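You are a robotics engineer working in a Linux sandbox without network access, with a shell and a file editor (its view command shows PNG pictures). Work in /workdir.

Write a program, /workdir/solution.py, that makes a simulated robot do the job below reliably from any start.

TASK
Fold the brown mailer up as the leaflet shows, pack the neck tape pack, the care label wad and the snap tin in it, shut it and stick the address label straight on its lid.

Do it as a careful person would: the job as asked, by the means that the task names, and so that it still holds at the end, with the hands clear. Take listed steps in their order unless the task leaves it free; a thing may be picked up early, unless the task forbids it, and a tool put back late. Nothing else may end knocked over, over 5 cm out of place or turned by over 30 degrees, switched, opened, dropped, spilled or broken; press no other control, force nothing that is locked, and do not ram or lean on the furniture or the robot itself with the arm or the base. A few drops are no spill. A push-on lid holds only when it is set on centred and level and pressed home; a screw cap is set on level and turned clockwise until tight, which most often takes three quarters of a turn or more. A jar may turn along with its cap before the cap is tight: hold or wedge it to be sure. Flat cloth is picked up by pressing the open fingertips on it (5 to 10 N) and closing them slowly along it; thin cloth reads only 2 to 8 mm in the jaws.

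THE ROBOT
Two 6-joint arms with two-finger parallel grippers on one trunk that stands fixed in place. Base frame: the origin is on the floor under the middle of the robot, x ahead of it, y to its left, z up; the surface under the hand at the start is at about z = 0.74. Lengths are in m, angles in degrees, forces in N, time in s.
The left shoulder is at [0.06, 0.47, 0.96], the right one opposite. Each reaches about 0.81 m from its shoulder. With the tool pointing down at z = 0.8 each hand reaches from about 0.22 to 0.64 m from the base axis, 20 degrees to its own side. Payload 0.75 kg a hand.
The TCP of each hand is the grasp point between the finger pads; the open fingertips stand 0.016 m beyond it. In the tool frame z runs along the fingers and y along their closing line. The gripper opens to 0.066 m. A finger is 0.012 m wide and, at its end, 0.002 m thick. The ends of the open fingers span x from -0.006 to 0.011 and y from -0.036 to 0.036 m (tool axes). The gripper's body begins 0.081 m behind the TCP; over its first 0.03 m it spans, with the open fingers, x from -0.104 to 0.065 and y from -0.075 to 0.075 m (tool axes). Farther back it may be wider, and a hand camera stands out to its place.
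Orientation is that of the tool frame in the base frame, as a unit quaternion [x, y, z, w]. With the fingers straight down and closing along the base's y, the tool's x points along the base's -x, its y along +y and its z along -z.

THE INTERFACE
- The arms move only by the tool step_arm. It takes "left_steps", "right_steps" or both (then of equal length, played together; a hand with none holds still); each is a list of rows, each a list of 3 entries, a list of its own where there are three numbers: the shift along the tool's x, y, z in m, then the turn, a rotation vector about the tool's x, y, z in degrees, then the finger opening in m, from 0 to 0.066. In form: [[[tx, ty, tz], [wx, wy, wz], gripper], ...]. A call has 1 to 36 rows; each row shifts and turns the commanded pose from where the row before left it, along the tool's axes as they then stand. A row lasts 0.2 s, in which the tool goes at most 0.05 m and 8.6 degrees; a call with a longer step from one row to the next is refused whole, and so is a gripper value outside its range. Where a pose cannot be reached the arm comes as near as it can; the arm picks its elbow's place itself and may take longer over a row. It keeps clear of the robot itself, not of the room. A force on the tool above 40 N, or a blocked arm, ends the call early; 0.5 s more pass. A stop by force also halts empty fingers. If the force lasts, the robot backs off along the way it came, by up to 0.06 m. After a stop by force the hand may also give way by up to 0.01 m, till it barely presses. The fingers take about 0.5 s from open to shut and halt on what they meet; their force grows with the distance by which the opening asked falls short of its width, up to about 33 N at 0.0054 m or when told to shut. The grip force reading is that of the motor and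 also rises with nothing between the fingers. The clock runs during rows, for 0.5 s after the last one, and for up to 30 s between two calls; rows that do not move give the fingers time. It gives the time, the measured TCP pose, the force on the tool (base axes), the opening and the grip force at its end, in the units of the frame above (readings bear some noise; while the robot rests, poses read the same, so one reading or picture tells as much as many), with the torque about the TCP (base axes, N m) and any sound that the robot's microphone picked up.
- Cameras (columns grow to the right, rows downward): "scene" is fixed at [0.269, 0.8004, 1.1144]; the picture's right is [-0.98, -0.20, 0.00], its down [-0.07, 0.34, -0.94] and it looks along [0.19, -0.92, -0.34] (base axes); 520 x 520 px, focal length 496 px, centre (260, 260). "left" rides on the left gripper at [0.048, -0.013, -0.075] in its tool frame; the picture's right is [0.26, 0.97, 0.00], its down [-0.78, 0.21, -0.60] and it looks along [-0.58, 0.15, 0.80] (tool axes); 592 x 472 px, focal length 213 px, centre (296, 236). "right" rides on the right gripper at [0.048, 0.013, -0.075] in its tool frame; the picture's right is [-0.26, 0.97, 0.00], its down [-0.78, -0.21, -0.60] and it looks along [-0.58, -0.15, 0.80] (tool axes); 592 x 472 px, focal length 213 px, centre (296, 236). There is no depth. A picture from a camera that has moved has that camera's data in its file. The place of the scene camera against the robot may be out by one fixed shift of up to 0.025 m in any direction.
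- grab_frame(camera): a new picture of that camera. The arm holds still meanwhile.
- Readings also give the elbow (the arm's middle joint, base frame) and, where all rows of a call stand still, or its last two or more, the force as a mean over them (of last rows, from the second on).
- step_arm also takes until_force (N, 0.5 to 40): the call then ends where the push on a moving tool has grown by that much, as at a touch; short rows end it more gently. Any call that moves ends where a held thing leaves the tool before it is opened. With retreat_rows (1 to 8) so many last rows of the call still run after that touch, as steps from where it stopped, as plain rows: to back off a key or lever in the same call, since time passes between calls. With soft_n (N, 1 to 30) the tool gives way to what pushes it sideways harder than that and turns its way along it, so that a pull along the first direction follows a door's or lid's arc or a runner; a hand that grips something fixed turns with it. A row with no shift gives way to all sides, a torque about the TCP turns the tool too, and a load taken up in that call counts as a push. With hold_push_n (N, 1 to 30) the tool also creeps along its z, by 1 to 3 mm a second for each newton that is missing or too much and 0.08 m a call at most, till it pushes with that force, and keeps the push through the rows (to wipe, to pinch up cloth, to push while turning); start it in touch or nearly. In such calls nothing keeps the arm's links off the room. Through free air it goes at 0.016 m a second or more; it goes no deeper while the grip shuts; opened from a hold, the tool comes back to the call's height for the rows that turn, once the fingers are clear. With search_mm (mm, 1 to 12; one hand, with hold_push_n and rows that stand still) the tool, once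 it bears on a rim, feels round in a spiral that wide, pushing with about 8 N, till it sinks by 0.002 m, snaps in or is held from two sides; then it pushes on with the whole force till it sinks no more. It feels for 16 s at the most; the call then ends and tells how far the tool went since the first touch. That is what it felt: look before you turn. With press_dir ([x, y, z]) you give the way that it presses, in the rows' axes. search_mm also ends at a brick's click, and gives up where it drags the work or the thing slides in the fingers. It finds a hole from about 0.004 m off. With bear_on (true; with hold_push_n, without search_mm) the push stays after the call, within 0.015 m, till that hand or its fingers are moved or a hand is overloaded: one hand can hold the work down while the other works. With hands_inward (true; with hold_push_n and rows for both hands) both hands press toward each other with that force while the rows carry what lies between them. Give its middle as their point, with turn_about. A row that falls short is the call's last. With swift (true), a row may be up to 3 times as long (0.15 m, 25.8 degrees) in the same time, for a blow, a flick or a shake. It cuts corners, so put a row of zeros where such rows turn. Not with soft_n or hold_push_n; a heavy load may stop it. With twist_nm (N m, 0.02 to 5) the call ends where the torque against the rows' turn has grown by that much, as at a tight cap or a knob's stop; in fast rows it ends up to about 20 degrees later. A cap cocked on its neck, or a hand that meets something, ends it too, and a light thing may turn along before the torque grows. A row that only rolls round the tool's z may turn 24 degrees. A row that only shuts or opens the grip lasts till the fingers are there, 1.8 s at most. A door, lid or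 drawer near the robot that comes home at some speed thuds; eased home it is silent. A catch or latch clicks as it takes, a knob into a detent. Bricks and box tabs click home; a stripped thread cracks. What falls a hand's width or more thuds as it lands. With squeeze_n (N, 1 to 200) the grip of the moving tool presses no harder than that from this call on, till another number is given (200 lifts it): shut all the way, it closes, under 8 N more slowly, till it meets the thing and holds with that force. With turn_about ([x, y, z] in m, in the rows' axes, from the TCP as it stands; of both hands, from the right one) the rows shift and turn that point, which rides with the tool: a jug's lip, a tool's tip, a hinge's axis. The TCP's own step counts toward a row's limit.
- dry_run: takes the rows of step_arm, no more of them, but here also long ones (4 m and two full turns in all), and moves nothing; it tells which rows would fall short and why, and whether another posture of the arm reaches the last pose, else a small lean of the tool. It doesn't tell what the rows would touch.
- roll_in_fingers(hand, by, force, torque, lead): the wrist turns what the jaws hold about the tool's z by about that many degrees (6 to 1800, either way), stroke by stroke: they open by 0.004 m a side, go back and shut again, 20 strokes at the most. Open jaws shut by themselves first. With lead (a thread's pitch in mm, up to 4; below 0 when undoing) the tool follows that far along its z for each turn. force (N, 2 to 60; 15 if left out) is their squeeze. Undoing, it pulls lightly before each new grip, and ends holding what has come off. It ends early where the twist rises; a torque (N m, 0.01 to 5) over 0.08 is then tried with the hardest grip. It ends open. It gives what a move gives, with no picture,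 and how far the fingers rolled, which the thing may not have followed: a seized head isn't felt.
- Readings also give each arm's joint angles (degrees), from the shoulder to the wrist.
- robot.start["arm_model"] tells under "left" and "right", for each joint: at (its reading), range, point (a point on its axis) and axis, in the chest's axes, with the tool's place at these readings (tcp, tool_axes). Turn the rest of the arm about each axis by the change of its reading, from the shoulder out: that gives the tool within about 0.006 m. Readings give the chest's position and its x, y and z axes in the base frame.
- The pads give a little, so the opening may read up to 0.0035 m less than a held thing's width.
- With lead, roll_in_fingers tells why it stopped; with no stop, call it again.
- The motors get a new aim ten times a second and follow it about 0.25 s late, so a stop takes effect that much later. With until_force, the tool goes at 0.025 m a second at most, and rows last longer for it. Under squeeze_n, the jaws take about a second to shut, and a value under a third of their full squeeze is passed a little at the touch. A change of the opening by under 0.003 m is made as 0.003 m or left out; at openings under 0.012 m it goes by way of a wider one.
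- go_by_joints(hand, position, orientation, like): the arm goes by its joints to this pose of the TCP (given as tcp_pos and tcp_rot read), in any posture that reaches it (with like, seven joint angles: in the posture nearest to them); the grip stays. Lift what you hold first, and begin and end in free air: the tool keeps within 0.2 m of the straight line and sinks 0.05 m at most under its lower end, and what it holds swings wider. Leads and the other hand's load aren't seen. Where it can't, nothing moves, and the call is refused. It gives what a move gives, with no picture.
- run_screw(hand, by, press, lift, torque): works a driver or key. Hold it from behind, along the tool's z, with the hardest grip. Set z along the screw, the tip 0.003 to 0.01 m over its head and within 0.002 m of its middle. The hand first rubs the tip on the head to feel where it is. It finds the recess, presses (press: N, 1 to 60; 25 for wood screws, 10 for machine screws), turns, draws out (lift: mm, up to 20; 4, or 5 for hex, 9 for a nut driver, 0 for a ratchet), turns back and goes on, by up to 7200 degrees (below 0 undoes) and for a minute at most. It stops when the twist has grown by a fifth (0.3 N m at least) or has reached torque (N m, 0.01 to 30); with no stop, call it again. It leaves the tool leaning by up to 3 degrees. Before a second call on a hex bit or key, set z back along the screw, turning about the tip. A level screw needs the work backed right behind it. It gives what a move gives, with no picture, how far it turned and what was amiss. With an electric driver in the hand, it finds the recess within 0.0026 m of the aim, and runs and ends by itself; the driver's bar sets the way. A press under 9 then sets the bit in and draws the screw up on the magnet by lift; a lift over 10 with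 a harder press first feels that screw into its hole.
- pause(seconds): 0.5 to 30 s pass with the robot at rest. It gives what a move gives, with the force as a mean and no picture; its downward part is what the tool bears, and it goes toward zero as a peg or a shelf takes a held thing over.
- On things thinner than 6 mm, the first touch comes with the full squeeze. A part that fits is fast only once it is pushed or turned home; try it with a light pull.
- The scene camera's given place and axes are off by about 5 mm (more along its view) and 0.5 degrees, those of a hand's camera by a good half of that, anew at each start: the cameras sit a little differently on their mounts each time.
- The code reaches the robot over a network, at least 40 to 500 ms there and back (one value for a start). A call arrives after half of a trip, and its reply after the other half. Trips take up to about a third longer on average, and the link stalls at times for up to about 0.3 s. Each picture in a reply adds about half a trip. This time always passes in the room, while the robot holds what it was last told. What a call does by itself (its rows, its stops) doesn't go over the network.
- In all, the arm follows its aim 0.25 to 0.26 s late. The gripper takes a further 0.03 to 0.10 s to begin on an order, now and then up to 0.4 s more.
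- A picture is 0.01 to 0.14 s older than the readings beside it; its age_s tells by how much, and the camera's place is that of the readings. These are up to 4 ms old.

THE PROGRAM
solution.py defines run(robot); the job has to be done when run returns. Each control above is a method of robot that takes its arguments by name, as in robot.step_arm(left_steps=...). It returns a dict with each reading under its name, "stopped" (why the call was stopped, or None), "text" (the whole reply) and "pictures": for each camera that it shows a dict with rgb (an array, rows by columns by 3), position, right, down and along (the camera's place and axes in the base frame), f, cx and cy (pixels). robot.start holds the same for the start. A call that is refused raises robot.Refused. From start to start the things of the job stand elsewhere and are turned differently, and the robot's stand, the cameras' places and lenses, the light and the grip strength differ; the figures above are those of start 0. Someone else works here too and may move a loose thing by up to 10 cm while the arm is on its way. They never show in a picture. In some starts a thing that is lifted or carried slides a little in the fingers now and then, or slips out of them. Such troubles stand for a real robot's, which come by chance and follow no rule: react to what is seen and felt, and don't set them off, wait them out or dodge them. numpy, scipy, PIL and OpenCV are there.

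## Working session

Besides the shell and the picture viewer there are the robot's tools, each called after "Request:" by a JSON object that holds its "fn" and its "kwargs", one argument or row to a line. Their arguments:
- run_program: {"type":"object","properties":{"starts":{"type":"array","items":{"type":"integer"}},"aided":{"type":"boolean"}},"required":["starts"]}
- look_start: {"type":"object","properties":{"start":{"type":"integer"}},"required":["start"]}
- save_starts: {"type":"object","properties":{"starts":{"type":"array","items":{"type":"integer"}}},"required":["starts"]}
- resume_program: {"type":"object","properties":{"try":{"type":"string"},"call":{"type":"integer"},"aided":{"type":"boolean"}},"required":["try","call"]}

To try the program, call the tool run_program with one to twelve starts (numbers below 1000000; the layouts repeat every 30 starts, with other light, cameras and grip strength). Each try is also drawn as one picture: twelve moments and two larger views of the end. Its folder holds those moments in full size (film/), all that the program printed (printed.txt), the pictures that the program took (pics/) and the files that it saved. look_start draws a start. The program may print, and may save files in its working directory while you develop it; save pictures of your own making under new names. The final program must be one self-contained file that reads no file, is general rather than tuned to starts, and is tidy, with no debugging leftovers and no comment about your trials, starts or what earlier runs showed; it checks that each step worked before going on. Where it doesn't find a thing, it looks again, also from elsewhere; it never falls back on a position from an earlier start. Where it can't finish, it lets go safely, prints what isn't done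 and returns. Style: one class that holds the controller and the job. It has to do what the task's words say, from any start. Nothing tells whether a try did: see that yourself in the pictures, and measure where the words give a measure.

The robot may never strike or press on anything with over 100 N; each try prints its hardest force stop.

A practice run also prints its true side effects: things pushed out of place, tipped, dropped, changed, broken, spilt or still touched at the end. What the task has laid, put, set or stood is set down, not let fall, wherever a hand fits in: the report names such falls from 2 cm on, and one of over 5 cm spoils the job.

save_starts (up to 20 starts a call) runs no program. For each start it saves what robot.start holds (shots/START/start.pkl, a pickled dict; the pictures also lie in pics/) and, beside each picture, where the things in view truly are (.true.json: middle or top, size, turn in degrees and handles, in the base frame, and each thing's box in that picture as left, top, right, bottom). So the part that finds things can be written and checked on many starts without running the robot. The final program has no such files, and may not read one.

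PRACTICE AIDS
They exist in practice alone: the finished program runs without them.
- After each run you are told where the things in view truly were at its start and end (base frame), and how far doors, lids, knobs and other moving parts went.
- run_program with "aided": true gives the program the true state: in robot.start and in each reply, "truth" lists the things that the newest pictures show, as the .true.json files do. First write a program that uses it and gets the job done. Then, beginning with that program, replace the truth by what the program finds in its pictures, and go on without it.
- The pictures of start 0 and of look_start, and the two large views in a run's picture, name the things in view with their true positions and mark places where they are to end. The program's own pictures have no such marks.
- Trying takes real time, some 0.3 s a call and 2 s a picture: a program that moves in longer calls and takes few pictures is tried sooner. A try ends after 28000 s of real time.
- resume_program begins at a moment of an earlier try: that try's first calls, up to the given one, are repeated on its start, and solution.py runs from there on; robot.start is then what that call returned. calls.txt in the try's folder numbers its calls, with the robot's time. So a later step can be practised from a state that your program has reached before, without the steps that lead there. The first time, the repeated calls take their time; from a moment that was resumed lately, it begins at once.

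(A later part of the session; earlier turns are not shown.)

```bash
cd /workdir && cat src/b2_room.py src/d_job.py src/i_job.py
```

```text
    # ---------------------------------------------------------------- clearances

    def placed(self, aim, side, box=None):
        """An aim in the room, from one in the box frame that is written for work on the left side."""
        box, mirror = self.box if box is None else box, np.diag([1, side, 1])
        return moved(Aim(mirror @ aim.p, mirror @ aim.turn @ mirror, aim.gap, mirror @ aim.push), rz(box[2]), (*box[:2], TABLE))

    def play(self, hand, *aims, **options):
        """Takes a hand through aims in the box frame; they are written for the left hand and mirrored for the right."""
        return self.move({hand: [self.placed(aim, SIDE[hand]) for aim in aims]}, **options)

    def play_both(self, left, right, **options):
        return self.move({h: [self.placed(aim, SIDE[h]) for aim in aims] for h, aims in zip(HANDS, (left, right))},
                         **options)

    def press_on(self, hand, aim, force=14, above=0.06):
        """Brings the fingers down on flat card and leaves them pressing. Returns the aim that they press at."""
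        aim = shifted(aim, UP * (CARD - self.hull(aim, FINGER)[:, 2].min()))
        self.reach(hand, drawn_back(aim, above))
        self.play(hand, shifted(aim, UP * 0.004), speed=0.08)
        self.play(hand, pushing(aim, 0, 0, -force), speed=0.02, free=False, wait=1)
        self.relax(hand)
        return pushing(aim, 0, 0, -force)

    def let_up(self, *hands, back=0.06):
        self.move({h: pushing(shifted(self.aim[h], UP * 0.006), 0, 0, 0) for h in hands}, speed=0.02, free=False)
        self.move({h: drawn_back(self.aim[h], back) for h in hands})

    def riding(self, aim, panel, angles):
        """Where an aim on the flat blank goes with its panel."""
        return moved(aim, *self.folded(angles)[panel])

    def on_panel(self, hand, panel):
        """The aim on the flat blank that the hand has now, if it rides with this panel."""
        turn, shift = self.folded(self.angles, self.box)[panel]
        return self.placed(moved(self.aim[hand], turn.T, -turn.T @ shift - UP * TABLE), SIDE[hand], np.zeros(3))

    @staticmethod
    def hull(aim, fingers=FINGER[FINGER[:, 2] < -0.025], body=GRIPPER_BODY):
        """Points on the gripper's hull, all but the ends of the fingers."""
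        fingers = fingers + (0, aim.gap / 2, 0)
        return aim.p + np.vstack([fingers, fingers * (1, -1, 1), body]) @ aim.turn.T

    def touching(self, aim, panel, angles, inside=False):
        """The aim, moved square to a panel until the fingers just touch its outer (or inner) face."""
        turn, shift = self.folded(angles)[panel]
        flat = (self.hull(aim, FINGER, np.zeros((0, 3))) - shift) @ turn
        cells = np.clip(flat[:, :2] * 2000 + (300.5, 500.5), 0, 999).astype(int)
        heights = flat[self.cover[cells[:, 0], cells[:, 1]] == list(PANELS).index(panel) + 1, 2]
        return shifted(aim, turn[:, 2] * (CARD - heights.min() if inside else -heights.max()))

    def card_points(self, angles, box=None):
        """Points all over the mailer when it is folded so."""
        return self.place_points(self.folded(angles, box), *self.face)

    def map_room(self, blocks):
        """Notes how far each place over the table is from the plinth, the leaflet and these blocks."""
        x, y, z = (MAP_CORNER[i] + MAP_CELL * np.arange(MAP_CELLS[i]) for i in range(3))
        spots = np.stack(np.meshgrid(x, y, indexing="ij"), -1)
        heights = np.where(spots[..., 0] < PLINTH[0], PLINTH[1], 0.0)
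        heights[(spots[..., 0] > LEAFLET[0]) & (abs(spots[..., 1]) < LEAFLET[1])] = np.inf
        for place, yaw, size in blocks:
            inside = np.all(abs((spots - place[:2]) @ rz(yaw)[:2, :2]) < np.array(size[:2]) / 2000 + MAP_CELL / 2, -1)
            heights[inside] = np.maximum(heights[inside], TABLE + size[2] / 1000 + MAP_CELL / 2)
        free = z > heights[..., None]
        self.distances = (distance_transform_edt(free) - distance_transform_edt(~free)) * MAP_CELL

    def clearance(self, points):
        """How far these points are from the things around the mailer; less than nothing inside them."""
        return map_coordinates(self.distances, np.moveaxis((points - MAP_CORNER) / MAP_CELL, -1, 0), order=1, mode="nearest")

    def comfort(self, hand, *aims):
        """The least margin that the arm has at these aims: degrees for its joints, millimetres for its gripper."""
        return min(min(self.ease(hand, aim.p, aim.turn), 1000 * self.clearance(self.hull(aim)).min()) for aim in aims)

    def rehearse(self, stage):
        """Goes through a stage in thought. Gives the hands' aims and the room that the card takes, in the box frame."""
        double, back = copy.copy(self), rz(-self.box[2])
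        double.box, double.angles, double.rehearsal = np.zeros(3), dict(self.angles), []
        double.aim = {h: moved(aim, back, -back @ (*self.box[:2], 0)) for h, aim in self.aim.items()}
        stage(double)
        return double.rehearsal, self.card_points(self.angles, double.box)

    def best_place(self, stage):
        """Where the mailer should lie for a stage: within easy reach, clear of all else, and near to where it is."""
        def thinned(points):
            points = points[points[:, 2] < PLINTH[1] + 0.03]
            return points[np.unique(np.round(points / 0.012), axis=0, return_index=True)[1]]

        def spread(points, places):
            return points @ Rotation.from_euler("z", -places[:, 2:], degrees=True).as_matrix() + places[:, None] * (1, 1, 0)

        aims, card = self.rehearse(stage)
        grid = np.meshgrid(np.arange(0.30, 0.391, 0.01), np.arange(-0.16, 0.261, 0.02), np.arange(-40, 41, 5))
        places = np.vstack([self.box, np.stack(grid, -1).reshape(-1, 3)])
        card = thinned(card)
        margins = {"card": 1000 * self.clearance(spread(card, places)).min(1)}
        keep = margins["card"] >= min(0, margins["card"][0])
        places, margins["card"] = places[keep], margins["card"][keep]
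        ways = [self.clearance(spread(card, self.box + t * (places - self.box))).min(1) for t in (0.2, 0.4, 0.6, 0.8)]
        margins["way"] = 1000 * np.min(ways, 0) + max(12, 12 - margins["card"][0])
        for hand in {hand for hand, _ in aims}:
            own = [aim for h, aim in aims if h == hand]
            hull = thinned(np.vstack([self.hull(aim, FINGER[::3]) for aim in own]))
            margins[f"{hand} room"] = 1000 * self.clearance(spread(hull, places)).min(1, initial=0.1)
            turns = Rotation.from_euler("z", places[:, 2:], degrees=True).as_matrix()[:, None] @ [aim.turn for aim in own]
            tips = spread(np.array([aim.p for aim in own]), places)
            margins[f"{hand} ease"] = self.ease(hand, tips.reshape(-1, 3), turns.reshape(-1, 3, 3)).reshape(len(places), -1).min(1)
        cost = np.exp(-np.array(list(margins.values())) / 6).sum(0) + np.linalg.norm((places - self.box) * (1, 1, 0.003), axis=1)
        best = np.argmin(cost + 0.25 * (np.arange(len(cost)) > 0))
        self.margins = {k: int(v[best]) for k, v in margins.items()}  #D
        return places[best] if best else self.box

    def travel(self, hand, goal):
        """Goes to an aim in free air by turning the joints, swerving toward the resting place as far as needed."""
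        if self.rehearsal is not None:
            self.aim[hand] = goal
            return self.move({hand: goal})
        rest = self.rest_aim(hand)
        first, last, home = self.planned[hand], *(self.joints_for(hand, aim.p, aim.turn) for aim in (goal, rest))
        self.check(last is not None, f"the {hand} hand cannot reach {np.round(goal.p, 3)}")
        things = cKDTree(np.vstack([self.card_points(self.angles, self.box), self.hull(self.aim[OTHER[hand]])]))

        def room(aim):
            hull = self.hull(aim, FINGER[::3])
            return min(things.query(hull, distance_upper_bound=0.04)[0].min(), self.clearance(hull).min() + 0.005,
                       hull[:, 2].min() - TABLE, 0.03)

        routes = []
        for pull in (0.0, 0.2, 0.4, 0.7, 1.0):
            corners = [first, *(q + pull * (home - q) * (1, 1, 1, 1, 1, 0.5) for q in (first, last)), last]
            aims = []
            for a, b in zip(corners, corners[1:]):
                for q in np.linspace(a, b, int(np.ceil(max(abs(b - a) / (4, 4, 5, 7, 7, 7.5)))) + 1)[1:]:
                    p, turn = self.true_pose(hand, q)
                    aims.append(Aim(p + TIP * turn[:, 2], turn, goal.gap))
            routes.append((min(map(room, aims + [goal])), -pull, aims + [goal]))
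            if routes[-1][0] > min(room(goal), room(self.aim[hand])) - 0.003:
                break
        return self.move({hand: max(routes, key=lambda route: route[:2])[2]}, speed=0.24, spin=42)

    def reach(self, hand, aim):
        return self.travel(hand, self.placed(aim, SIDE[hand]))

    def rest_aim(self, hand):
        return Aim(np.array([0.33, SIDE[hand] * 0.36, 0.98]), facing(-SIDE[hand] * 40), OPEN)

    def sight_blank(self, hand):
        """Looks at the blank in many postures of the arm. Returns the pictures that tell where the camera stood."""
        side, sightings = SIDE[hand], []
        for u, v, w, heading, lean, roll in SIGHTINGS:
            aims = [self.placed(pose((u, v, w), facing(-heading, lean + more, roll)), side) for more in range(0, 41, 8)]
            aim = next((aim for aim in aims if self.comfort(hand, aim) > 3), None)
            if aim:
                self.move({hand: aim}, speed=0.18, spin=40, wait=1)
                sightings.append(self.look(hand))
        self.move({hand: self.aim[hand]._replace(p=np.r_[self.aim[hand].p[:2], 0.93])}, speed=0.2)
        self.retire(hand)
        return [view for view in sightings if self.sight_on_blank(view, (0.01, 3.0))]

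    def survey(self):
        """Finds the blank, and uses its known shape to learn where the hands and cameras truly are."""
        for hand in sorted(HANDS, key=lambda h: -SIDE[h] * self.aim[h].p[1]):
            self.jump(hand, np.array([0.33, SIDE[hand] * 0.2, 1.0]), facing(-SIDE[hand] * 25, -8))
        self.move({h: self.aim[h]._replace(gap=0.0) for h in HANDS}, wait=2)
        self.check(self.find_blank([self.look(h) for h in HANDS]), "the mailer was not found")
        self.move({h: self.rest_aim(h) for h in HANDS}, speed=0.2)
        sightings = self.sight_blank("left") + self.sight_blank("right")
        misfits = self.calibrate(sightings)
        self.say("calibrated", len(sightings), np.round(misfits, 1), self.box * (1000, 1000, 1))  #D

    def overview(self, hand):
        """Pictures of the table on this hand's side."""
        views = []
        for x, y, heading in ((0.32, 0.33, 0), (0.33, 0.22, 25)):
            self.travel(hand, Aim(np.array([x, SIDE[hand] * y, 1.0]), facing(SIDE[hand] * heading, 12), OPEN))
            views.append(self.look(hand))
        return views

    # ---------------------------------------------------------------- the job

    def perform(self, stage):
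        """Moves the mailer to where a stage can be done, and does it."""
        for _ in range(3):
            goal = self.best_place(stage)
            if goal is self.box:
                break
            self.shift(goal)
        self.say("STAGE", stage, self.box, self.margins)  #D
        stage(self)

    def roll_right_wall(self):
        self.perform(methodcaller("begin_right_wall"))
        self.slide(HANDS, self.best_place(methodcaller("finish_right_wall")))
        self.finish_right_wall()
```

```bash
cd /workdir && cat src/c_see.py
```

```text
    # ---------------------------------------------------------------- the mailer's shape

    def prepare_model(self):
        """Sample points along all panel edges, and a map of which panel covers each place of the blank."""
        self.cover = np.zeros((1000, 1000), np.uint8)
        points, normals, owners = [], [], []
        outlines = [(i, panel.outline, 1) for i, panel in enumerate(PANELS.values())] + [(0, s, -1) for s in SLOTS]
        for index, outline, way in outlines:
            corners = np.round((outline[:, ::-1] * 2000 + (500, 300)) * 16).astype(np.int32)
            cv2.fillPoly(self.cover, [corners], index + 1 if way > 0 else 0, shift=4)
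            way *= np.sign(cv2.contourArea(outline.astype(np.float32), True))
            for a, b in zip(outline, np.roll(outline, -1, 0)):
                length = np.linalg.norm(b - a)
                if length > 0.006:
                    along = (b - a) / length
                    for x in np.linspace(0.002, length - 0.002, int(length / 0.003)):
                        points.append([*(a + along * x), CARD / 2])
                        normals.append([way * along[1], -way * along[0], 0])
                        owners.append(index)
        self.edge = (np.array(points), np.array(normals), np.array(owners))
        cells = np.argwhere(self.cover[::14, ::14]) * 14
        inside = np.c_[(cells - (300, 500)) / 2000, np.full(len(cells), CARD / 2)]
        self.face = (np.vstack([inside, points[::2]]), np.r_[self.cover[tuple(cells.T)] - 1, owners[::2]])

    @staticmethod
    def folded(angles, box=None):
        """For each panel the rotation and shift that take the flat blank's points to the box frame (or the room)."""
        frames = {}
        for name, panel in PANELS.items():
            if panel.parent is None:
                tilt, heel = ry(angles.get("floor", 0.0)), PANELS["back"].hinge
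                shift = heel - tilt @ heel + UP * angles.get("lift", 0.0) / 1000
                frames[name] = (tilt, shift) if box is None else (rz(box[2]) @ tilt, rz(box[2]) @ shift + (*box[:2], TABLE))
                continue
            turn, shift = frames[panel.parent]
            fold = rot(np.array([panel.out[1], -panel.out[0], 0]) * angles.get(name, 0.0))
            frames[name] = (turn @ fold, shift + turn @ (panel.hinge - fold @ panel.hinge))
        return frames

    def depth_of_card(self, frames, eye, rays):
        """How far along each ray the nearest panel lies (inf where there is none), and which it is."""
        nearest, which = np.full(len(rays), np.inf), np.full(len(rays), -1)
        for index, (turn, shift) in enumerate(frames.values()):
            start, way = turn.T @ (eye - shift), rays @ turn
            for height in (0.0, CARD):
                reach = (height - start[2]) / np.where(abs(way[:, 2]) < 1e-6, 1e-6, way[:, 2])
                cell = np.clip((start[:2] + way[:, :2] * reach[:, None]) * 2000 + (300.5, 500.5), 0, 999).astype(int)
                hit = (self.cover[cell[:, 0], cell[:, 1]] == index + 1) & (reach > 0) & (reach < nearest)
                nearest[hit], which[hit] = reach[hit], index
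        return nearest, which

    def to_room(self, point):
        return np.array([*self.box[:2], TABLE]) + rz(self.box[2]) @ np.asarray(point, float)

    def to_box(self, point):
        return (point - np.array([*self.box[:2], TABLE])) @ rz(self.box[2])

    # ---------------------------------------------------------------- pictures

    @staticmethod
    def given_axes(picture):
        return Rotation.from_matrix(np.stack([picture[k] for k in ("right", "down", "along")], 1)).as_matrix()

    def camera_pose(self, view, errors=None):
        hand = view["camera"]
        if hand == "scene":  #D
            return view["position"], self.given_axes(view)  #D
        errors = self.errors[hand] if errors is None else errors
        p, turn = self.true_pose(hand, view["q"], errors)
        place, axes = self.mount[hand]
        return p + turn @ (place + errors[12:15]), turn @ rot(errors[15:18]) @ axes

    def look(self, camera):
        """A new picture with the camera's true pose and the layers that the fits need."""
        view = dict(self.robot.grab_frame(camera=camera)["pictures"][camera], camera=camera)
        if camera in HANDS:
            place, axes = self.mount[camera]
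            turn = self.given_axes(view) @ axes.T
            view["q"] = self.solve(camera, view["position"] - turn @ place, turn, self.joints(camera))
        view["pose"] = self.camera_pose(view)
        return self.with_layers(view)

    @staticmethod
    def with_layers(view):
        rgb = cv2.GaussianBlur(view["rgb"].astype(np.float32), (0, 0), 0.7)
        dark = cv2.morphologyEx((rgb.max(-1) < 60).astype(np.uint8), cv2.MORPH_OPEN, np.ones((7, 7), np.uint8))
        view.update(blue=rgb[..., 2], brown=(rgb[..., 0] - rgb[..., 2]) / (rgb.sum(-1) + 30),
                    dark=cv2.dilate(dark, np.ones((7, 7), np.uint8)))
        grey = np.percentile(view["brown"][view["dark"] == 0], 15) if (view["dark"] == 0).any() else 0.0
        view["card"] = np.clip((view["brown"] - grey - 0.085) / 0.03, -1, 1) * (view["dark"] == 0)
        return view

    @staticmethod
    def project(view, points, pose=None):
        """Pixels (column, row) and depth of points in the room."""
        eye, axes = pose or view["pose"]
        local = (points - eye) @ axes
        pixels = view["f"] * local[..., :2] / np.maximum(local[..., 2:], 1e-3) + (view["cx"] - 0.5, view["cy"] - 0.5)
        return pixels, local[..., 2]

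    @staticmethod
    def rays(view, pixels, pose=None):
        flat = (np.asarray(pixels, float) - (view["cx"] - 0.5, view["cy"] - 0.5)) / view["f"]
        return unit(np.concatenate([flat, np.ones_like(flat[..., :1])], -1) @ (pose or view["pose"])[1].T)

    @staticmethod
    def sample(layer, pixels, order=1):
        return map_coordinates(layer, [pixels[..., 1], pixels[..., 0]], order=order, mode="nearest")

    def in_sight(self, view, pixels, depth, margin=3):
        rows, columns = view["dark"].shape
        return (depth > 0.02) & np.all((pixels > margin) & (pixels < (columns - margin - 1, rows - margin - 1)), -1)

    def place_points(self, frames, points, owners):
        turns, shifts = (np.array(part) for part in zip(*frames.values()))
        return np.einsum("nij,nj->ni", turns[owners], points) + shifts[owners]

    def match_outline(self, view, frames, radius, pose=None):
        """Finds the card's outline against its background within so many pixels of where the model has it."""
        pose = pose or view["pose"]
        points, normals, owners = self.edge

        def seen(flat):
            return self.project(view, self.place_points(frames, flat, owners), pose)

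        pixels, depth = seen(points)
        across = unit(seen(points + np.cross(normals, UP) * 1e-4)[0] - pixels)[:, ::-1] * (-1, 1)
        across *= np.sign(((seen(points + normals * 1e-4)[0] - pixels) * across).sum(1))[:, None]
        points = points + np.sign(((seen(points + UP * 1e-4)[0] - pixels) * across).sum(1))[:, None] * UP * CARD / 2
        pixels, depth = seen(points)
        keep = self.in_sight(view, pixels, depth)
        for gap in (1.2, 3.0):
            beside = self.rays(view, pixels + across * gap, pose)
            keep &= np.isinf(self.depth_of_card(frames, pose[0], beside)[0])
        points, owners, pixels, across = points[keep], owners[keep], pixels[keep], across[keep]
        steps = np.arange(-radius - 3, radius + 3.01, 0.5)
        line = pixels[:, None] + across[:, None] * steps[:, None]
        blue, brown, dark = self.sample(view["blue"], line), self.sample(view["brown"], line), self.sample(view["dark"], line, 0)
        slope, steps = blue[:, 7:-5] - blue[:, 5:-7], steps[6:-6]
        fading = np.maximum(brown[:, :-12] - brown[:, 12:], brown[:, 2:-10] - brown[:, 8:-4])
        score = slope * (fading > 0.04) * (dark[:, 6:-6] == 0) * (1 - 0.3 * abs(steps) / radius)
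        each, best = np.arange(len(score)), score.argmax(1)
        found = (score[each, best] > 4) & (best > 0) & (best < len(steps) - 1)
        best = np.clip(best, 1, len(steps) - 2)
        a, b, c = (slope[each, best + k] for k in (-1, 0, 1))
        offset = steps[best] + 0.5 * np.clip(0.5 * (a - c) / np.minimum(a - 2 * b + c, -1e-6), -1, 1)
        share = found.sum() / (10 + (dark.max(1) == 0).sum())
        return points[found], owners[found], (pixels + across * offset[:, None])[found], across[found], share

    @staticmethod
    def adjust(misfit, x, spread, noise=None, rounds=3, prior=None):
        """Gauss-Newton with a prior; with a noise level the misfits are weighed robustly. Gives x and its information."""
        prior = np.zeros(len(x)) if prior is None else prior
        for _ in range(rounds):
            r = misfit(x)
            slopes = np.stack([(misfit(x + step) - r) / 0.01 for step in np.diag(spread * 0.01)], 1)
            weight = np.ones(len(r)) if noise is None else 1 / (1 + (r / noise) ** 2) / (2 * noise) ** 2
            information = slopes.T @ (slopes * weight[:, None]) + np.eye(len(x))
            x = x - spread * np.linalg.solve(information, slopes.T @ (weight * r) + (x - prior) / spread)
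        return x, information / np.outer(spread, spread)

    @staticmethod
    def climb(score, x, steps):
        """The nearby x with the best score, found by ever smaller steps."""
        best = score(x)
        for scale in (1, 0.5, 0.25):
            for _ in range(12):
                tried = x + np.vstack([np.diag(steps), -np.diag(steps)]) * scale
                scores = [score(y) for y in tried]
                if max(scores) <= best:
                    break
                x, best = tried[np.argmax(scores)], max(scores)
        return x

    def fit_camera(self, view, roughly):
        """The camera's pose as the mailer's outline tells it, with its information, or None."""
        frames, (eye, axes) = self.folded(self.angles, self.box), self.camera_pose(view)
        spread = np.repeat((0.01, 3.0), 3)

        def at(y):
            return eye + y[:3], rot(y[3:]) @ axes

        x = np.zeros(6)
        if roughly:
            x = self.climb(lambda y: self.agreement([{**view, "pose": at(y)}], self.angles, self.box)
                           - 150 * ((y / spread) ** 2).sum(), x, spread * 0.7)
        for radius in (14, 9, 6, 4, 3, 2):
            points, owners, pixels, across, share = self.match_outline(view, frames, radius, at(x))
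            if len(points) < 60:
                return None
            placed = self.place_points(frames, points, owners)

            def misfit(y):
                return ((self.project(view, placed, at(y))[0] - pixels) * across).sum(1)

            x, information = self.adjust(misfit, x, spread, radius / 4, 4)
        view["share"] = share, np.median(abs(misfit(x)))  #D
        return (*at(x), information) if share > 0.5 and np.median(abs(misfit(x))) < 0.5 else None

    def fit_mailer(self, views, names=(), shift=0.004, give=10.0, radii=(10, 6, 3, 2)):
        """Refines the mailer's place and the named folds from its outline. Returns the share of the outline that fits."""
        start = np.r_[self.box, [self.angles[n] for n in names]]
        spread = np.r_[shift, shift, shift * 400, np.full(len(names), give)]
        x = start.copy()

        def frames_at(y):
            return self.folded({**self.angles, **dict(zip(names, y[3:]))}, y[:3])

        for radius in radii:
            matches = [self.match_outline(view, frames_at(x), radius) for view in views]

            def misfit(y):
                frames = frames_at(y)
                return np.concatenate([((self.project(view, self.place_points(frames, points, owners))[0] - pixels)
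                                        * across).sum(1) for view, (points, owners, pixels, across, _) in zip(views, matches)])

            x = self.adjust(misfit, x, spread, max(radius / 4, 0.7), prior=start)[0]
        self.box = x[:3]
        self.angles.update(zip(names, x[3:]))
        return np.mean([match[-1] for match in matches])

    def silhouette(self, view, frames, names=PANELS):
        """Which pixels these panels cover."""
        eye, axes = view["pose"]
        mask = np.zeros(view["dark"].shape, np.uint8)
        for name in names:
            turn, shift = frames[name]
            outline = PANELS[name].outline
            local = (np.c_[outline, np.full(len(outline), CARD / 2)] @ turn.T + shift - eye) @ axes
            corners = []
            for a, b in zip(local, np.roll(local, -1, 0)):
                if a[2] > NEAR:
                    corners.append(a)
                if (a[2] > NEAR) != (b[2] > NEAR):
                    corners.append(a + (b - a) * (NEAR - a[2]) / (b[2] - a[2]))
            if corners:
                corners = np.array(corners)
                pixels = view["f"] * corners[:, :2] / corners[:, 2:] + (view["cx"] - 0.5, view["cy"] - 0.5)
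                cv2.fillPoly(mask, [np.round(pixels * 4).astype(np.int32)], 1, shift=2)
        return mask

    def agreement(self, views, angles, box):
        """Brown pixels less other pixels under the mailer's silhouette."""
        frames = self.folded(angles, box)
        return sum(float(view["card"][self.silhouette(view, frames) > 0].sum()) for view in views)

    def scan_folds(self, views, ranges, step=5.0):
        """Rough folds from the silhouette: each named fold is tried over its range, twice round."""
        for name, (low, high) in list(ranges.items()) * min(2, len(ranges)):
            tried = np.arange(low, high + step / 2, step)
            scores = np.array([self.agreement(views, {**self.angles, name: angle}, self.box) for angle in tried])
            self.angles[name] = tried[np.argmax(scores - 3 * abs(tried - self.angles.get(name, 0.0)))]

    # ---------------------------------------------------------------- finding the blank and calibrating on it

    def top_view(self, view, layer, corner, size, cell, height):
        """A layer of the picture as seen from above on a level plane, and where it is in sight."""
        x, y = np.meshgrid(corner[0] + cell * np.arange(size[0]), corner[1] + cell * np.arange(size[1]), indexing="ij")
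        pixels, depth = self.project(view, np.stack([x, y, np.full_like(x, height)], -1))
        maps = np.clip(pixels, -10, 2000).astype(np.float32)
        return cv2.remap(layer, maps, None, cv2.INTER_LINEAR), self.in_sight(view, pixels, depth)

    def find_blank(self, views):
        """Rough place of the flat blank: where its shape covers the most brown and the least of the table."""
        corner, cell, evidence = np.array([-0.2, -0.8]), 0.004, np.zeros((320, 400), np.float32)
        for view in views:
            brown, seen = self.top_view(view, view["brown"], corner, evidence.shape, cell, TABLE + CARD)
            seen &= self.top_view(view, view["dark"], corner, evidence.shape, cell, TABLE + CARD)[0] == 0
            if seen[80:220, 100:300].sum() > 500:
                low, high = np.percentile(brown[80:220, 100:300][seen[80:220, 100:300]], (15, 97))
                evidence += seen * np.clip((brown - (low + high) / 2) / max(high - low, 0.05) * 4, -1, 1)
        best = (-np.inf,)
        for yaw in range(-180, 180, 3):
            shape = np.zeros((161, 161), np.float32)
            for panel in PANELS.values():
                cv2.fillPoly(shape, [np.round((panel.outline @ rz(yaw)[:2, :2].T / cell + 80)[:, ::-1]).astype(np.int32)], 1)
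            shape = 2 * shape - cv2.dilate(shape, np.ones((9, 9), np.uint8))
            _, score, _, (column, row) = cv2.minMaxLoc(cv2.matchTemplate(evidence, shape, cv2.TM_CCORR))
            best = max(best, (score / (shape > 0).sum(), *(corner + cell * (np.array([row, column]) + 80)), yaw))
        self.box = np.array(best[1:])
        return best[0] > 0.6

    def sight_on_blank(self, view, roughly):
        """Notes with the picture where the camera stood against the blank."""
        fit = self.fit_camera(view, roughly)
        if fit is None:
            return False
        back = np.kron(np.eye(2), rz(-self.box[2]))
        doubt = back @ np.linalg.inv(fit[2]) @ back.T + np.diag([0.0003] * 3 + [0.06] * 3) ** 2
        view["sighting"] = (self.to_box(fit[0]), rz(-self.box[2]) @ fit[1], np.linalg.inv(np.linalg.cholesky(doubt)))
        return True

    def calibrate(self, views):
        """Solves for both arms' errors and the blank's place from the sightings. Returns each one's misfit."""
        n = len(ARM_SPREAD)
        known = {}

        def misfit(x):
            parts = []
            for index, view in enumerate(views):
                errors = x[:n] if view["camera"] == "left" else x[n:2 * n]
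                key = (index, errors.tobytes())
                if key not in known:
                    known[key] = self.camera_pose(view, errors)
                eye, axes = known[key]
                place, turn, weight = view["sighting"]
                back = rz(-x[-1])
                skew = np.degrees(cv2.Rodrigues(back @ axes @ turn.T)[0].ravel())
                parts.append(weight @ np.r_[back @ (eye - (*x[-3:-1], TABLE)) - place, skew])
            return np.concatenate(parts)

        x = np.r_[self.errors["left"], self.errors["right"], self.box]
        spread = np.r_[ARM_SPREAD, ARM_SPREAD, 0.05, 0.05, 10]
        x = self.adjust(misfit, x, spread, rounds=2, prior=np.r_[np.zeros(2 * n), self.box])[0]
        self.errors, self.box = {"left": x[:n], "right": x[n:2 * n]}, x[-3:]
        for h in HANDS:
            p, turn = self.true_pose(h, self.planned[h])
            self.aim[h] = self.aim[h]._replace(p=p + TIP * turn[:, 2], turn=turn)
        return np.linalg.norm(misfit(x).reshape(-1, 6), axis=1)
```

```bash
cd /workdir && cat src/e_fold.py
```

```text
    # ---------------------------------------------------------------- small skills

    def stand_by(self, hand):
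        self.reach(hand, pose((-20, 190, 170), facing(-75, 42), 66))

    def retire(self, hand):
        self.travel(hand, self.rest_aim(hand))

    def glance(self, cameras, ranges=None, **options):
        """Looks with these cameras, and updates the mailer's place and the folds that have a range."""
        if self.rehearsal is not None:
            return
        views = [self.look(camera) for camera in cameras]
        self.scan_folds(views, ranges or {})
        self.fit_mailer(views, list(ranges or {}), **{"radii": (20, 12, 6, 3, 2), **options})
        self.seen(views, ranges)  #D

    def observe(self, ranges=None):
        for hand in HANDS:
            self.stand_by(hand)
        self.glance(HANDS, ranges)

    def wait(self, seconds):
        if self.rehearsal is None:
            self.reading = self.robot.pause(seconds=seconds)

    def check(self, done, trouble):
        if not done and self.rehearsal is None:
            raise Setback(trouble)

    def pinch(self, hand, what):
        """Shuts the fingers on one layer of card."""
        gap = self.grip(hand, 0, squeeze_n=200)
        self.say("pinch", what, gap)  #D
        self.check(1.2 < gap < 6, f"the {hand} hand missed the {what}")

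    def hold_floor(self, hand, u=-20, v=25, gap=50):
        return self.press_on(hand, pose((u, v, 0), facing(-90, 22), gap))

    def shift(self, goal):
        """Slides the mailer to a new place: by pressing on its floor, or by its front wall once that stands."""
        flat = self.angles["front"] < 45
        if flat:
            holds = [pose((u, v, 0), facing(heading, lean), 50) for u in (-20, 20) for v in (0, 50)
                     for heading in (-90, -60, -30) for lean in (15, 30)]
        else:
            holds = [self.riding(pose((-102, v, 1.5), pointing((cos(lean), -sin(lean), 0), np.array([0, 1.0, 0])), 40),
                                 "front", self.angles) for v in (0, 20, 40) for lean in (15, 25, 35)]
        hand, hold = max(((h, aim) for h in HANDS for aim in holds), key=lambda choice: self.comfort(
            choice[0], *(self.placed(choice[1], SIDE[choice[0]], box) for box in (self.box, goal))))
        self.say("shift", hand, self.box, goal, self.margins)  #D
        self.retire(OTHER[hand])
        if flat:
            pull = 5.5 * unit(np.r_[goal[:2] - self.box[:2], 0])
            hold = self.press_on(hand, hold)
            self.box = goal
            self.move({hand: pushing(self.placed(hold, SIDE[hand]), *pull[:2], -14)}, speed=0.05, spin=12, free=False, wait=2)
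            self.let_up(hand)
        else:
            self.reach(hand, drawn_back(hold, 0.05))
            self.play(hand, hold, speed=0.06)
            self.pinch(hand, "front wall")
            self.slide([hand], goal)
            self.leave_wall(hand)
        self.observe()

    def pry(self, hand, flap, u, edge, hinge, turn):
        """Sets the outer fingertip on the table beside a flap, pushes into its edge and swings it up till it stays ajar."""
        def at(v, w, inward=0.0, down=0.0, slope=0.0):
            return pose((u, v, w), turn, 40, (0, -inward * cos(slope), -inward * sin(slope) - down), finger=1)

        def arc(angle, inward=9.0, down=0.0, radius=edge - hinge - 1.2):
            return at(hinge + radius * cos(angle), table + radius * sin(angle), inward, down, angle)

        for beside in (3, 4, 5, 3, 6):
            self.reach(hand, at(edge + 7, 45))
            self.glance([hand], radii=(10, 6, 3, 2))
            self.play(hand, at(edge + beside, 7), speed=0.06)
            self.settle(hand)
            self.play(hand, at(edge + beside, 2), at(edge + beside, 2, down=6), speed=0.02, free=False, wait=1)
            tip, axes = self.tip(hand)
            table = 1000 * (tip[2] + SIDE[hand] * axes[2, 1] * 0.02 - TABLE)
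            self.play(hand, arc(0, 6, 6.5), arc(0, 8, 3), arc(0), speed=0.02, free=False, gently=True)
            self.play(hand, arc(3), *map(arc, np.linspace(10, 62, 6)), speed=0.05, free=False)
            self.play(hand, arc(57, 0, 0, edge - hinge + 20), speed=0.05, free=False)
            self.angles[flap] = 20
            self.glance([hand], {flap: (0, 45)})
            if self.angles[flap] > 14:
                return
        raise Setback(f"the {flap} flap did not lift")

    def crease(self, hand, press, reached, angle):
        """Bears down on a wall ever harder till it lies at the angle, and gives the crease time to set."""
        for force in np.arange(9, 28, 1.5):
            self.play(hand, press(min(angle, 128 + 1.8 * force), force), speed=0.03, free=False, wait=4)
            self.say("crease", force, reached(), self.force(hand))  #D
            if reached() > angle - 1.5:
                break
        self.play(hand, press(angle, force / 2), speed=0.03, free=False)
        self.wait(10)

    # ---------------------------------------------------------------- front and back walls

    def lift_wing(self):
        self.press_on("right", pose((165, 30, 0), facing(-55, 33)), 15)
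        self.pry("left", "left wing", 183, 136.3, 81.6, ry(-8) @ facing(-90, 14, -90))
        self.let_up("right")

    def on_lid(self, back, gap=0.0, **angles):
        """The left hand's pinch on the lid's edge, with the back wall at this angle."""
        return self.riding(self.lid_pinch._replace(gap=gap / 1000), "lid", {"back": back, **angles})

    def take_lid(self):
        """Pinches the lifted wing and raises the lid by it until it stays up; then pinches the lid itself."""
        def on_wing(back, lid, wing, gap=0.0, twist=0):
            turn = pointing((-sin(15), -cos(15), 0), np.array([1.0, 0, 0])) @ rz(twist)
            return self.riding(pose((176, 104, 1.5), turn, gap), "left wing", {"back": back, "lid": lid, "left wing": wing})

        self.lid_pinch, astride = LID_PINCH, on_wing(0, 0, 55, 40, twist=22)
        self.hold_floor("right", -30)
        self.reach("left", shifted(astride, (0.004, 0.04, 0.04)))
        self.play("left", shifted(astride, (0.004, 0.034, 0)), speed=0.08)
        self.play("left", astride, speed=0.05)
        self.grip("left", 5)
        self.play("left", on_wing(6, 0, 52, 3, twist=12), on_wing(14, 0, 46), speed=0.04, free=False)
        self.pinch("left", "lid's wing")
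        self.play("left", *[on_wing(back, -max(0, back - 60) / 2.5, max(20, 56 - 0.7 * back)) for back in (25, 40, 55, 70, 85, 100)],
                  speed=0.07, free=False, wait=15)
        self.snap("up", "right")  #D
        self.play("left", on_wing(80, -6, 20), on_wing(60, 0, 20), speed=0.07, free=False)
        self.grip("left", 56)
        self.angles.update({"back": 46, "left wing": 20})
        self.play("left", self.on_lid(48, 56), speed=0.05)
        self.play("left", self.on_lid(64, 30), speed=0.05)
        self.pinch("left", "lid")
        self.angles.update({"back": 64, "lid": 0, "left wing": 4})
        self.glance(["right"], {"back": (58, 70)})
        self.let_up("right")

    def take_front(self):
        """Tips the blank up by its lid, so that the right hand can pinch the front wall."""
        self.stand_by("right")
        self.play("left", *[pushing(self.on_lid(back, lid=lid), 0, 0, -force)
                            for back, lid, force in ((82, 0, 2), (100, 0, 5), (120, -8, 6), (136, -18, 6))],
                  speed=0.08, wait=5, free=False)
        self.snap("138", "right")  #D
        self.play("left", self.on_lid(120, lid=-8, lift=5), self.on_lid(100, lift=12), self.on_lid(80, lift=20),
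                  self.on_lid(60, lift=45), self.on_lid(48, lift=70), self.on_lid(36, lift=90), speed=0.1, wait=2)
        self.angles.update(back=61, floor=25, lift=90)
        self.reach("right", drawn_back(self.on_front(0, 66, slant=15), 0.06))
        if self.rehearsal is None:
            self.sight_hanging_blank()
        self.lid_pinch = self.on_panel("left", "lid")
        aim = self.on_front(0, 66, slant=10)
        self.play("right", drawn_back(aim, 0.04), aim, speed=0.06)
        self.pinch("right", "front wall")

    def sight_hanging_blank(self):
        views = [self.look(h) for h in HANDS]
        tilt = max(range(0, 56, 3), key=lambda t: self.agreement(views, {**self.angles, "floor": t, "back": 36 + t}, self.box))
        self.angles.update(floor=tilt, back=36 + tilt)
        self.fit_mailer(views, ("floor", "back", "lift"), radii=(20, 12, 6, 3, 2))
        self.seen(views, ("floor", "back", "lift"))  #D

    def on_front(self, front, gap=0.0, slant=0.0, **angles):
        """The right hand's pinch on the front wall's edge."""
        angles = {**self.angles, **angles}
        aim, steeper = (self.riding(FRONT_PINCH, "front", {**angles, "front": front + more}) for more in (0, slant))
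        return Aim(aim.p, steeper.turn, gap / 1000)

    def raise_front(self):
        """Lowers the blank onto the table while the front wall comes up."""
        tilt, back = self.angles["floor"], self.angles["back"]
        stages = [(25, 0.85 * tilt, 70), (45, 0.6 * tilt, 38), (65, 0.3 * tilt, 10), (90, 0, -1), (105, 0, -1)]
        self.play_both([self.on_lid(back, floor=t, lift=lift) for _, t, lift in stages],
                       [self.on_front(front, floor=t, lift=lift) for front, t, lift in stages], speed=0.06, free=False)
        self.angles.update(floor=0, lift=0, front=100)

    def crease_front(self, angle):
        """Presses the front wall far over with the outer finger."""
        def press(front, force=0.0):
            spot = self.riding(pose((-102, 40, 0), DOWN), "front", {"front": front}).p * 1000
            turn = ry(np.interp(front, (90, 105, 140), (0, 12, -5))) @ facing(-90, 12)
            return pose(spot, turn, 62, (0.25 * force, 0, -force), finger=-1)

        def reached():
            tip, axes = self.tip("right")
            u, _, w = min((self.to_box(tip + way * 0.031 * axes[:, 1]) for way in (-1, 1)), key=lambda p: p[0]) - PANELS["front"].hinge
            return 180 - np.degrees(np.arctan2(w - CARD / 2, u))

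        self.play("right", press(100), speed=0.06, free=False)
        self.glance(["right"], {"front": (85, 110)})
        self.play("right", press(105), press(115, 2), press(128, 5), press(138, 8), speed=0.04, free=False)
        self.angles["front"] = 138
        self.glance(["right"], {"front": (120, 150)})
        self.crease("right", press, reached, angle)
        self.snap("front deep", "right", "left")  #D
        self.play("right", *map(press, (140, 120, 100, 85, 75)), speed=0.06)
        self.move({"right": shifted(self.aim["right"], UP * 0.06)})
        self.angles.update({"front": 90, "left front ear": -8, "right front ear": -8})
        self.stand_by("right")
        self.glance(["right"], {"front": (70, 110), "back": (45, 85)})

    def crease_back(self, angle):
        """Presses the back wall far over by the lid, which is left leaning back out of the way."""
        def press(back, force=0.0):
            return pushing(self.on_lid(back, lid=np.interp(back, (80, 100, 130, 165), (0, -7, -36, -62))), 0, 0, -force)

        def reached():
            tried = np.arange(100, 180)
            return np.interp(TABLE - self.tip("left")[0][2], [-press(back).p[2] for back in tried], tried)

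        self.play("left", press(80, 3), press(90, 7), speed=0.06, free=False, wait=3)
        self.say("slip", 1000 * (self.tip("left")[0][2] - self.aim["left"].p[2]))  #D
        self.lid_pinch = shifted(self.lid_pinch, (self.tip("left")[0][2] - self.aim["left"].p[2], 0, 0))
        self.play("left", press(105, 8), press(120, 8), press(132, 8), press(141, 8), speed=0.05, free=False)
        self.crease("left", press, reached, angle)
        self.snap("back deep", "right", "scene")  #D
        self.play("left", *[self.on_lid(b, lid=np.interp(b, (90, 165), (-30, -62)), lift=2) for b in (150, 135, 118, 104, 92)],
                  speed=0.08, free=False)
        self.grip("left", 40)
        self.move({"left": drawn_back(self.aim["left"], 0.08)})
        self.angles.update({"back": 90, "lid": -32, "left back ear": -35, "right back ear": -35})

    def raise_walls(self):
        self.lift_wing()
        self.take_lid()
        self.take_front()
        self.raise_front()
        self.crease_front(155)
        self.crease_back(160)
        self.observe({**WALLS, **{f"{hand} {wall} ear": (-60, 10) for hand in HANDS for wall in ("front", "back")}})

    # ---------------------------------------------------------------- ears and side walls

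    def fold_ear(self, hand, wall):
        """Pinches an ear, turns it far round and keeps it there, so that it springs back to about square."""
        way, name = (1 if wall == "back" else -1), f"left {wall} ear"

        def hold(angle, gap=0.0, stand=89.0):
            lean = np.interp(angle, (0, 35, 90, 140), (33, 22, 26, 14)) if way > 0 else 0.0
            turn = pointing((-way * cos(lean), -sin(lean), 0), np.array([0.0, way, 0.0]))
            return self.riding(pose((way * 95, 122, 1.5), turn, gap), name, {wall: stand, name: angle})

        flat = hold(0, 44, min(self.angles[wall], 90))
        start = flat._replace(p=hold(self.angles[f"{hand} {wall} ear"], 0, self.angles[wall]).p)
        self.reach(hand, drawn_back(start, 0.05))
        self.play(hand, start, flat, speed=0.08)
        self.pinch(hand, f"{wall} ear")
        self.play(hand, *map(hold, (0, 20, 40, 60, 80, 100, 120, 135, 146)), speed=0.06, free=False)
        self.wait(10)
        self.snap("ear", OTHER[hand], hand)  #D
        self.play(hand, *map(hold, (130, 110, 90)), pushing(hold(88, stand=92), 0, 0, -4), speed=0.06, free=False, wait=2)
        self.play(hand, hold(88, stand=92), free=False)
        self.grip(hand, 25)
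        self.move({hand: drawn_back(self.aim[hand], 0.05)})
        self.angles[f"{hand} {wall} ear"] = 85

    def fold_ears(self, hand):
        self.stand_by(hand)
        self.press_on(OTHER[hand], pose((0, 165, 0), facing(-30, 8), 50))
        for wall in ("back", "front"):
            self.fold_ear(hand, wall)
        self.let_up(OTHER[hand], back=0.09)
        self.observe({**WALLS, f"{hand} front ear": (40, 110), f"{hand} back ear": (40, 110)})

    def raise_side(self, hand):
        """Pries the side flap off the table, pinches its end and carries it up."""
        def fork(v, w):
            return pose((0, v, w), facing(-90, 40, -90), 40, finger=1)

        def carry(outer, curl, gap=0.0):
            aim = pose((0, 207, 1.5), rz(outer / 8) @ facing(-90, 90, -90), gap)
            return self.riding(aim, "left inner", {"left outer": outer, "left top": curl / 2, "left inner": curl / 2})

        self.pry(hand, f"{hand} inner", 0, 224.7, 160, facing(-90, 14, -90))
        self.play(hand, fork(250, 40), fork(245, 6), speed=0.08)
        self.play(hand, fork(208, 8), fork(200, 20), fork(192, 35), carry(0, 52, 40), speed=0.05)
        self.pinch(hand, "side flap")
        self.play(hand, *[carry(*stage) for stage in ((15, 45), (30, 38), (45, 30), (60, 22), (75, 14), (85, 8))],
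                  speed=0.06, free=False, wait=5)
        self.snap("raised", OTHER[hand])  #D
        self.play(hand, carry(72, 16), carry(58, 24), speed=0.06, free=False)
        self.grip(hand, 50)
        self.move({hand: drawn_back(self.aim[hand], 0.06)})
        self.angles.update({f"{hand} outer": 49, f"{hand} top": 5, f"{hand} inner": 19})

    @staticmethod
    def leading(v, w, lean, gap=66):
        return pose((-4, v, w), ry(np.interp(lean, (15, 33), (-12, 0))) @ facing(-90, lean, -90), gap, finger=-1)

    def rolling(self, curl, lean, radius=38):
        """The leading finger on the inner panel when that has come so far round, the other finger outside the wall."""
        v, w = 86.3 - radius * sin(curl) + 1.5 * cos(curl), 65.5 + radius * cos(curl) + 1.5 * sin(curl)
        gap = max((95.5 - v) / cos(lean), (94.7 - v) * cos(lean) - (66 - w) * (sin(lean) + 1 / 16))
        return self.leading(v, w, lean, min(66, gap))

    def start_roll(self, hand):
        """Pushes the raised flap upright and its end over the ears, down between the front and back walls."""
        self.play(hand, *[self.leading(*stage) for stage in ((195, 150, 30), (190, 88, 35), (170, 88, 35))], speed=0.1)
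        self.play(hand, *[self.leading(*stage) for stage in ((135, 96, 35), (100, 100, 35), (69, 86, 35), (55, 76, 34))],
                  *[self.rolling(*stage) for stage in ((90, 33), (105, 29), (120, 25))], speed=0.06, free=False)
        self.angles.update({f"{hand} outer": 90, f"{hand} top": 70, f"{hand} inner": 50})

    def lock_side(self, hand):
        """Closes the roll. Leaning outward, the inner finger lifts the tabs over the floor; upright, it drops them."""
        self.clicks = 0
        self.play(hand, self.rolling(135, 15, 48), self.rolling(150, 4, 52), speed=0.04, free=False)
        for lean in (-10, -15, -20):
            self.play(hand, self.rolling(158, lean + 3, 52), self.rolling(170, lean, 49), self.rolling(180, lean, 47),
                      speed=0.01, spin=10, free=False, wait=2)
            self.snap("lifted", OTHER[hand])  #D
            self.play(hand, self.rolling(180, 0, 48), speed=0.01, spin=10, free=False, wait=2)
            if self.clicks < 2 and self.grip(hand, 0, wait=5, squeeze_n=7) < 13:
                self.play(hand, pushing(self.rolling(180, 0, 54)._replace(gap=0.0), 0, 0, -10), speed=0.01, free=False, wait=2)
                self.play(hand, self.rolling(180, 0, 54)._replace(gap=0.0), free=False, squeeze_n=200)
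            if self.clicks:
                break
        self.check(self.clicks, f"the tabs of the {hand} wall did not click home")
        self.angles.update({f"{hand} top": 85, f"{hand} inner": 95})

    def hold_wall(self, hand):
        """Clamps a finished side wall between the fingers."""
        astride = pose((-25, 90, 41), ry(-10) @ facing(-90, 0, 90), 36)
        self.reach(hand, drawn_back(astride, 0.065))
        self.play(hand, astride, speed=0.06)
        self.settle(hand)
        gap = self.grip(hand, 0, squeeze_n=200)
        self.say("wall", hand, gap)  #D
        self.check(6.5 < gap < 11.5, f"the {hand} wall is not rolled tight")
        self.move({hand: pushing(self.aim[hand], 0, 0, -4.5)}, free=False)

    def slide(self, hands, goal):
        """Slides the mailer to a new place with the hands that are on it."""
        holds = {hand: self.on_panel(hand, "floor") for hand in hands}
        self.box = np.array(goal, float)
        self.move({hand: self.placed(hold, SIDE[hand]) for hand, hold in holds.items()}, speed=0.06, spin=15, free=False, wait=2)

    def leave_wall(self, hand):
        self.move({hand: pushing(self.aim[hand], 0, 0, 0)}, free=False)
        self.grip(hand, 34, squeeze_n=200)
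        self.move({hand: drawn_back(self.aim[hand], 0.075)})

    def roll_left_wall(self):
        self.stand_by("left")
        self.press_on("right", pose((5, 35, 0), facing(-30, 15, -90)))
        self.raise_side("left")
        self.start_roll("left")
        self.let_up("right", back=0.09)
        self.finish_roll("left")

    def begin_right_wall(self):
        self.stand_by("right")
        self.hold_wall("left")
        self.raise_side("right")
        self.start_roll("right")

    def finish_right_wall(self):
        self.leave_wall("left")
        self.finish_roll("right")

    def finish_roll(self, hand):
        self.stand_by(OTHER[hand])
        self.lock_side(hand)
        self.grip(hand, 0, squeeze_n=200)
        self.leave_wall(hand)
        self.observe({"lid": (-50, 0)})
```

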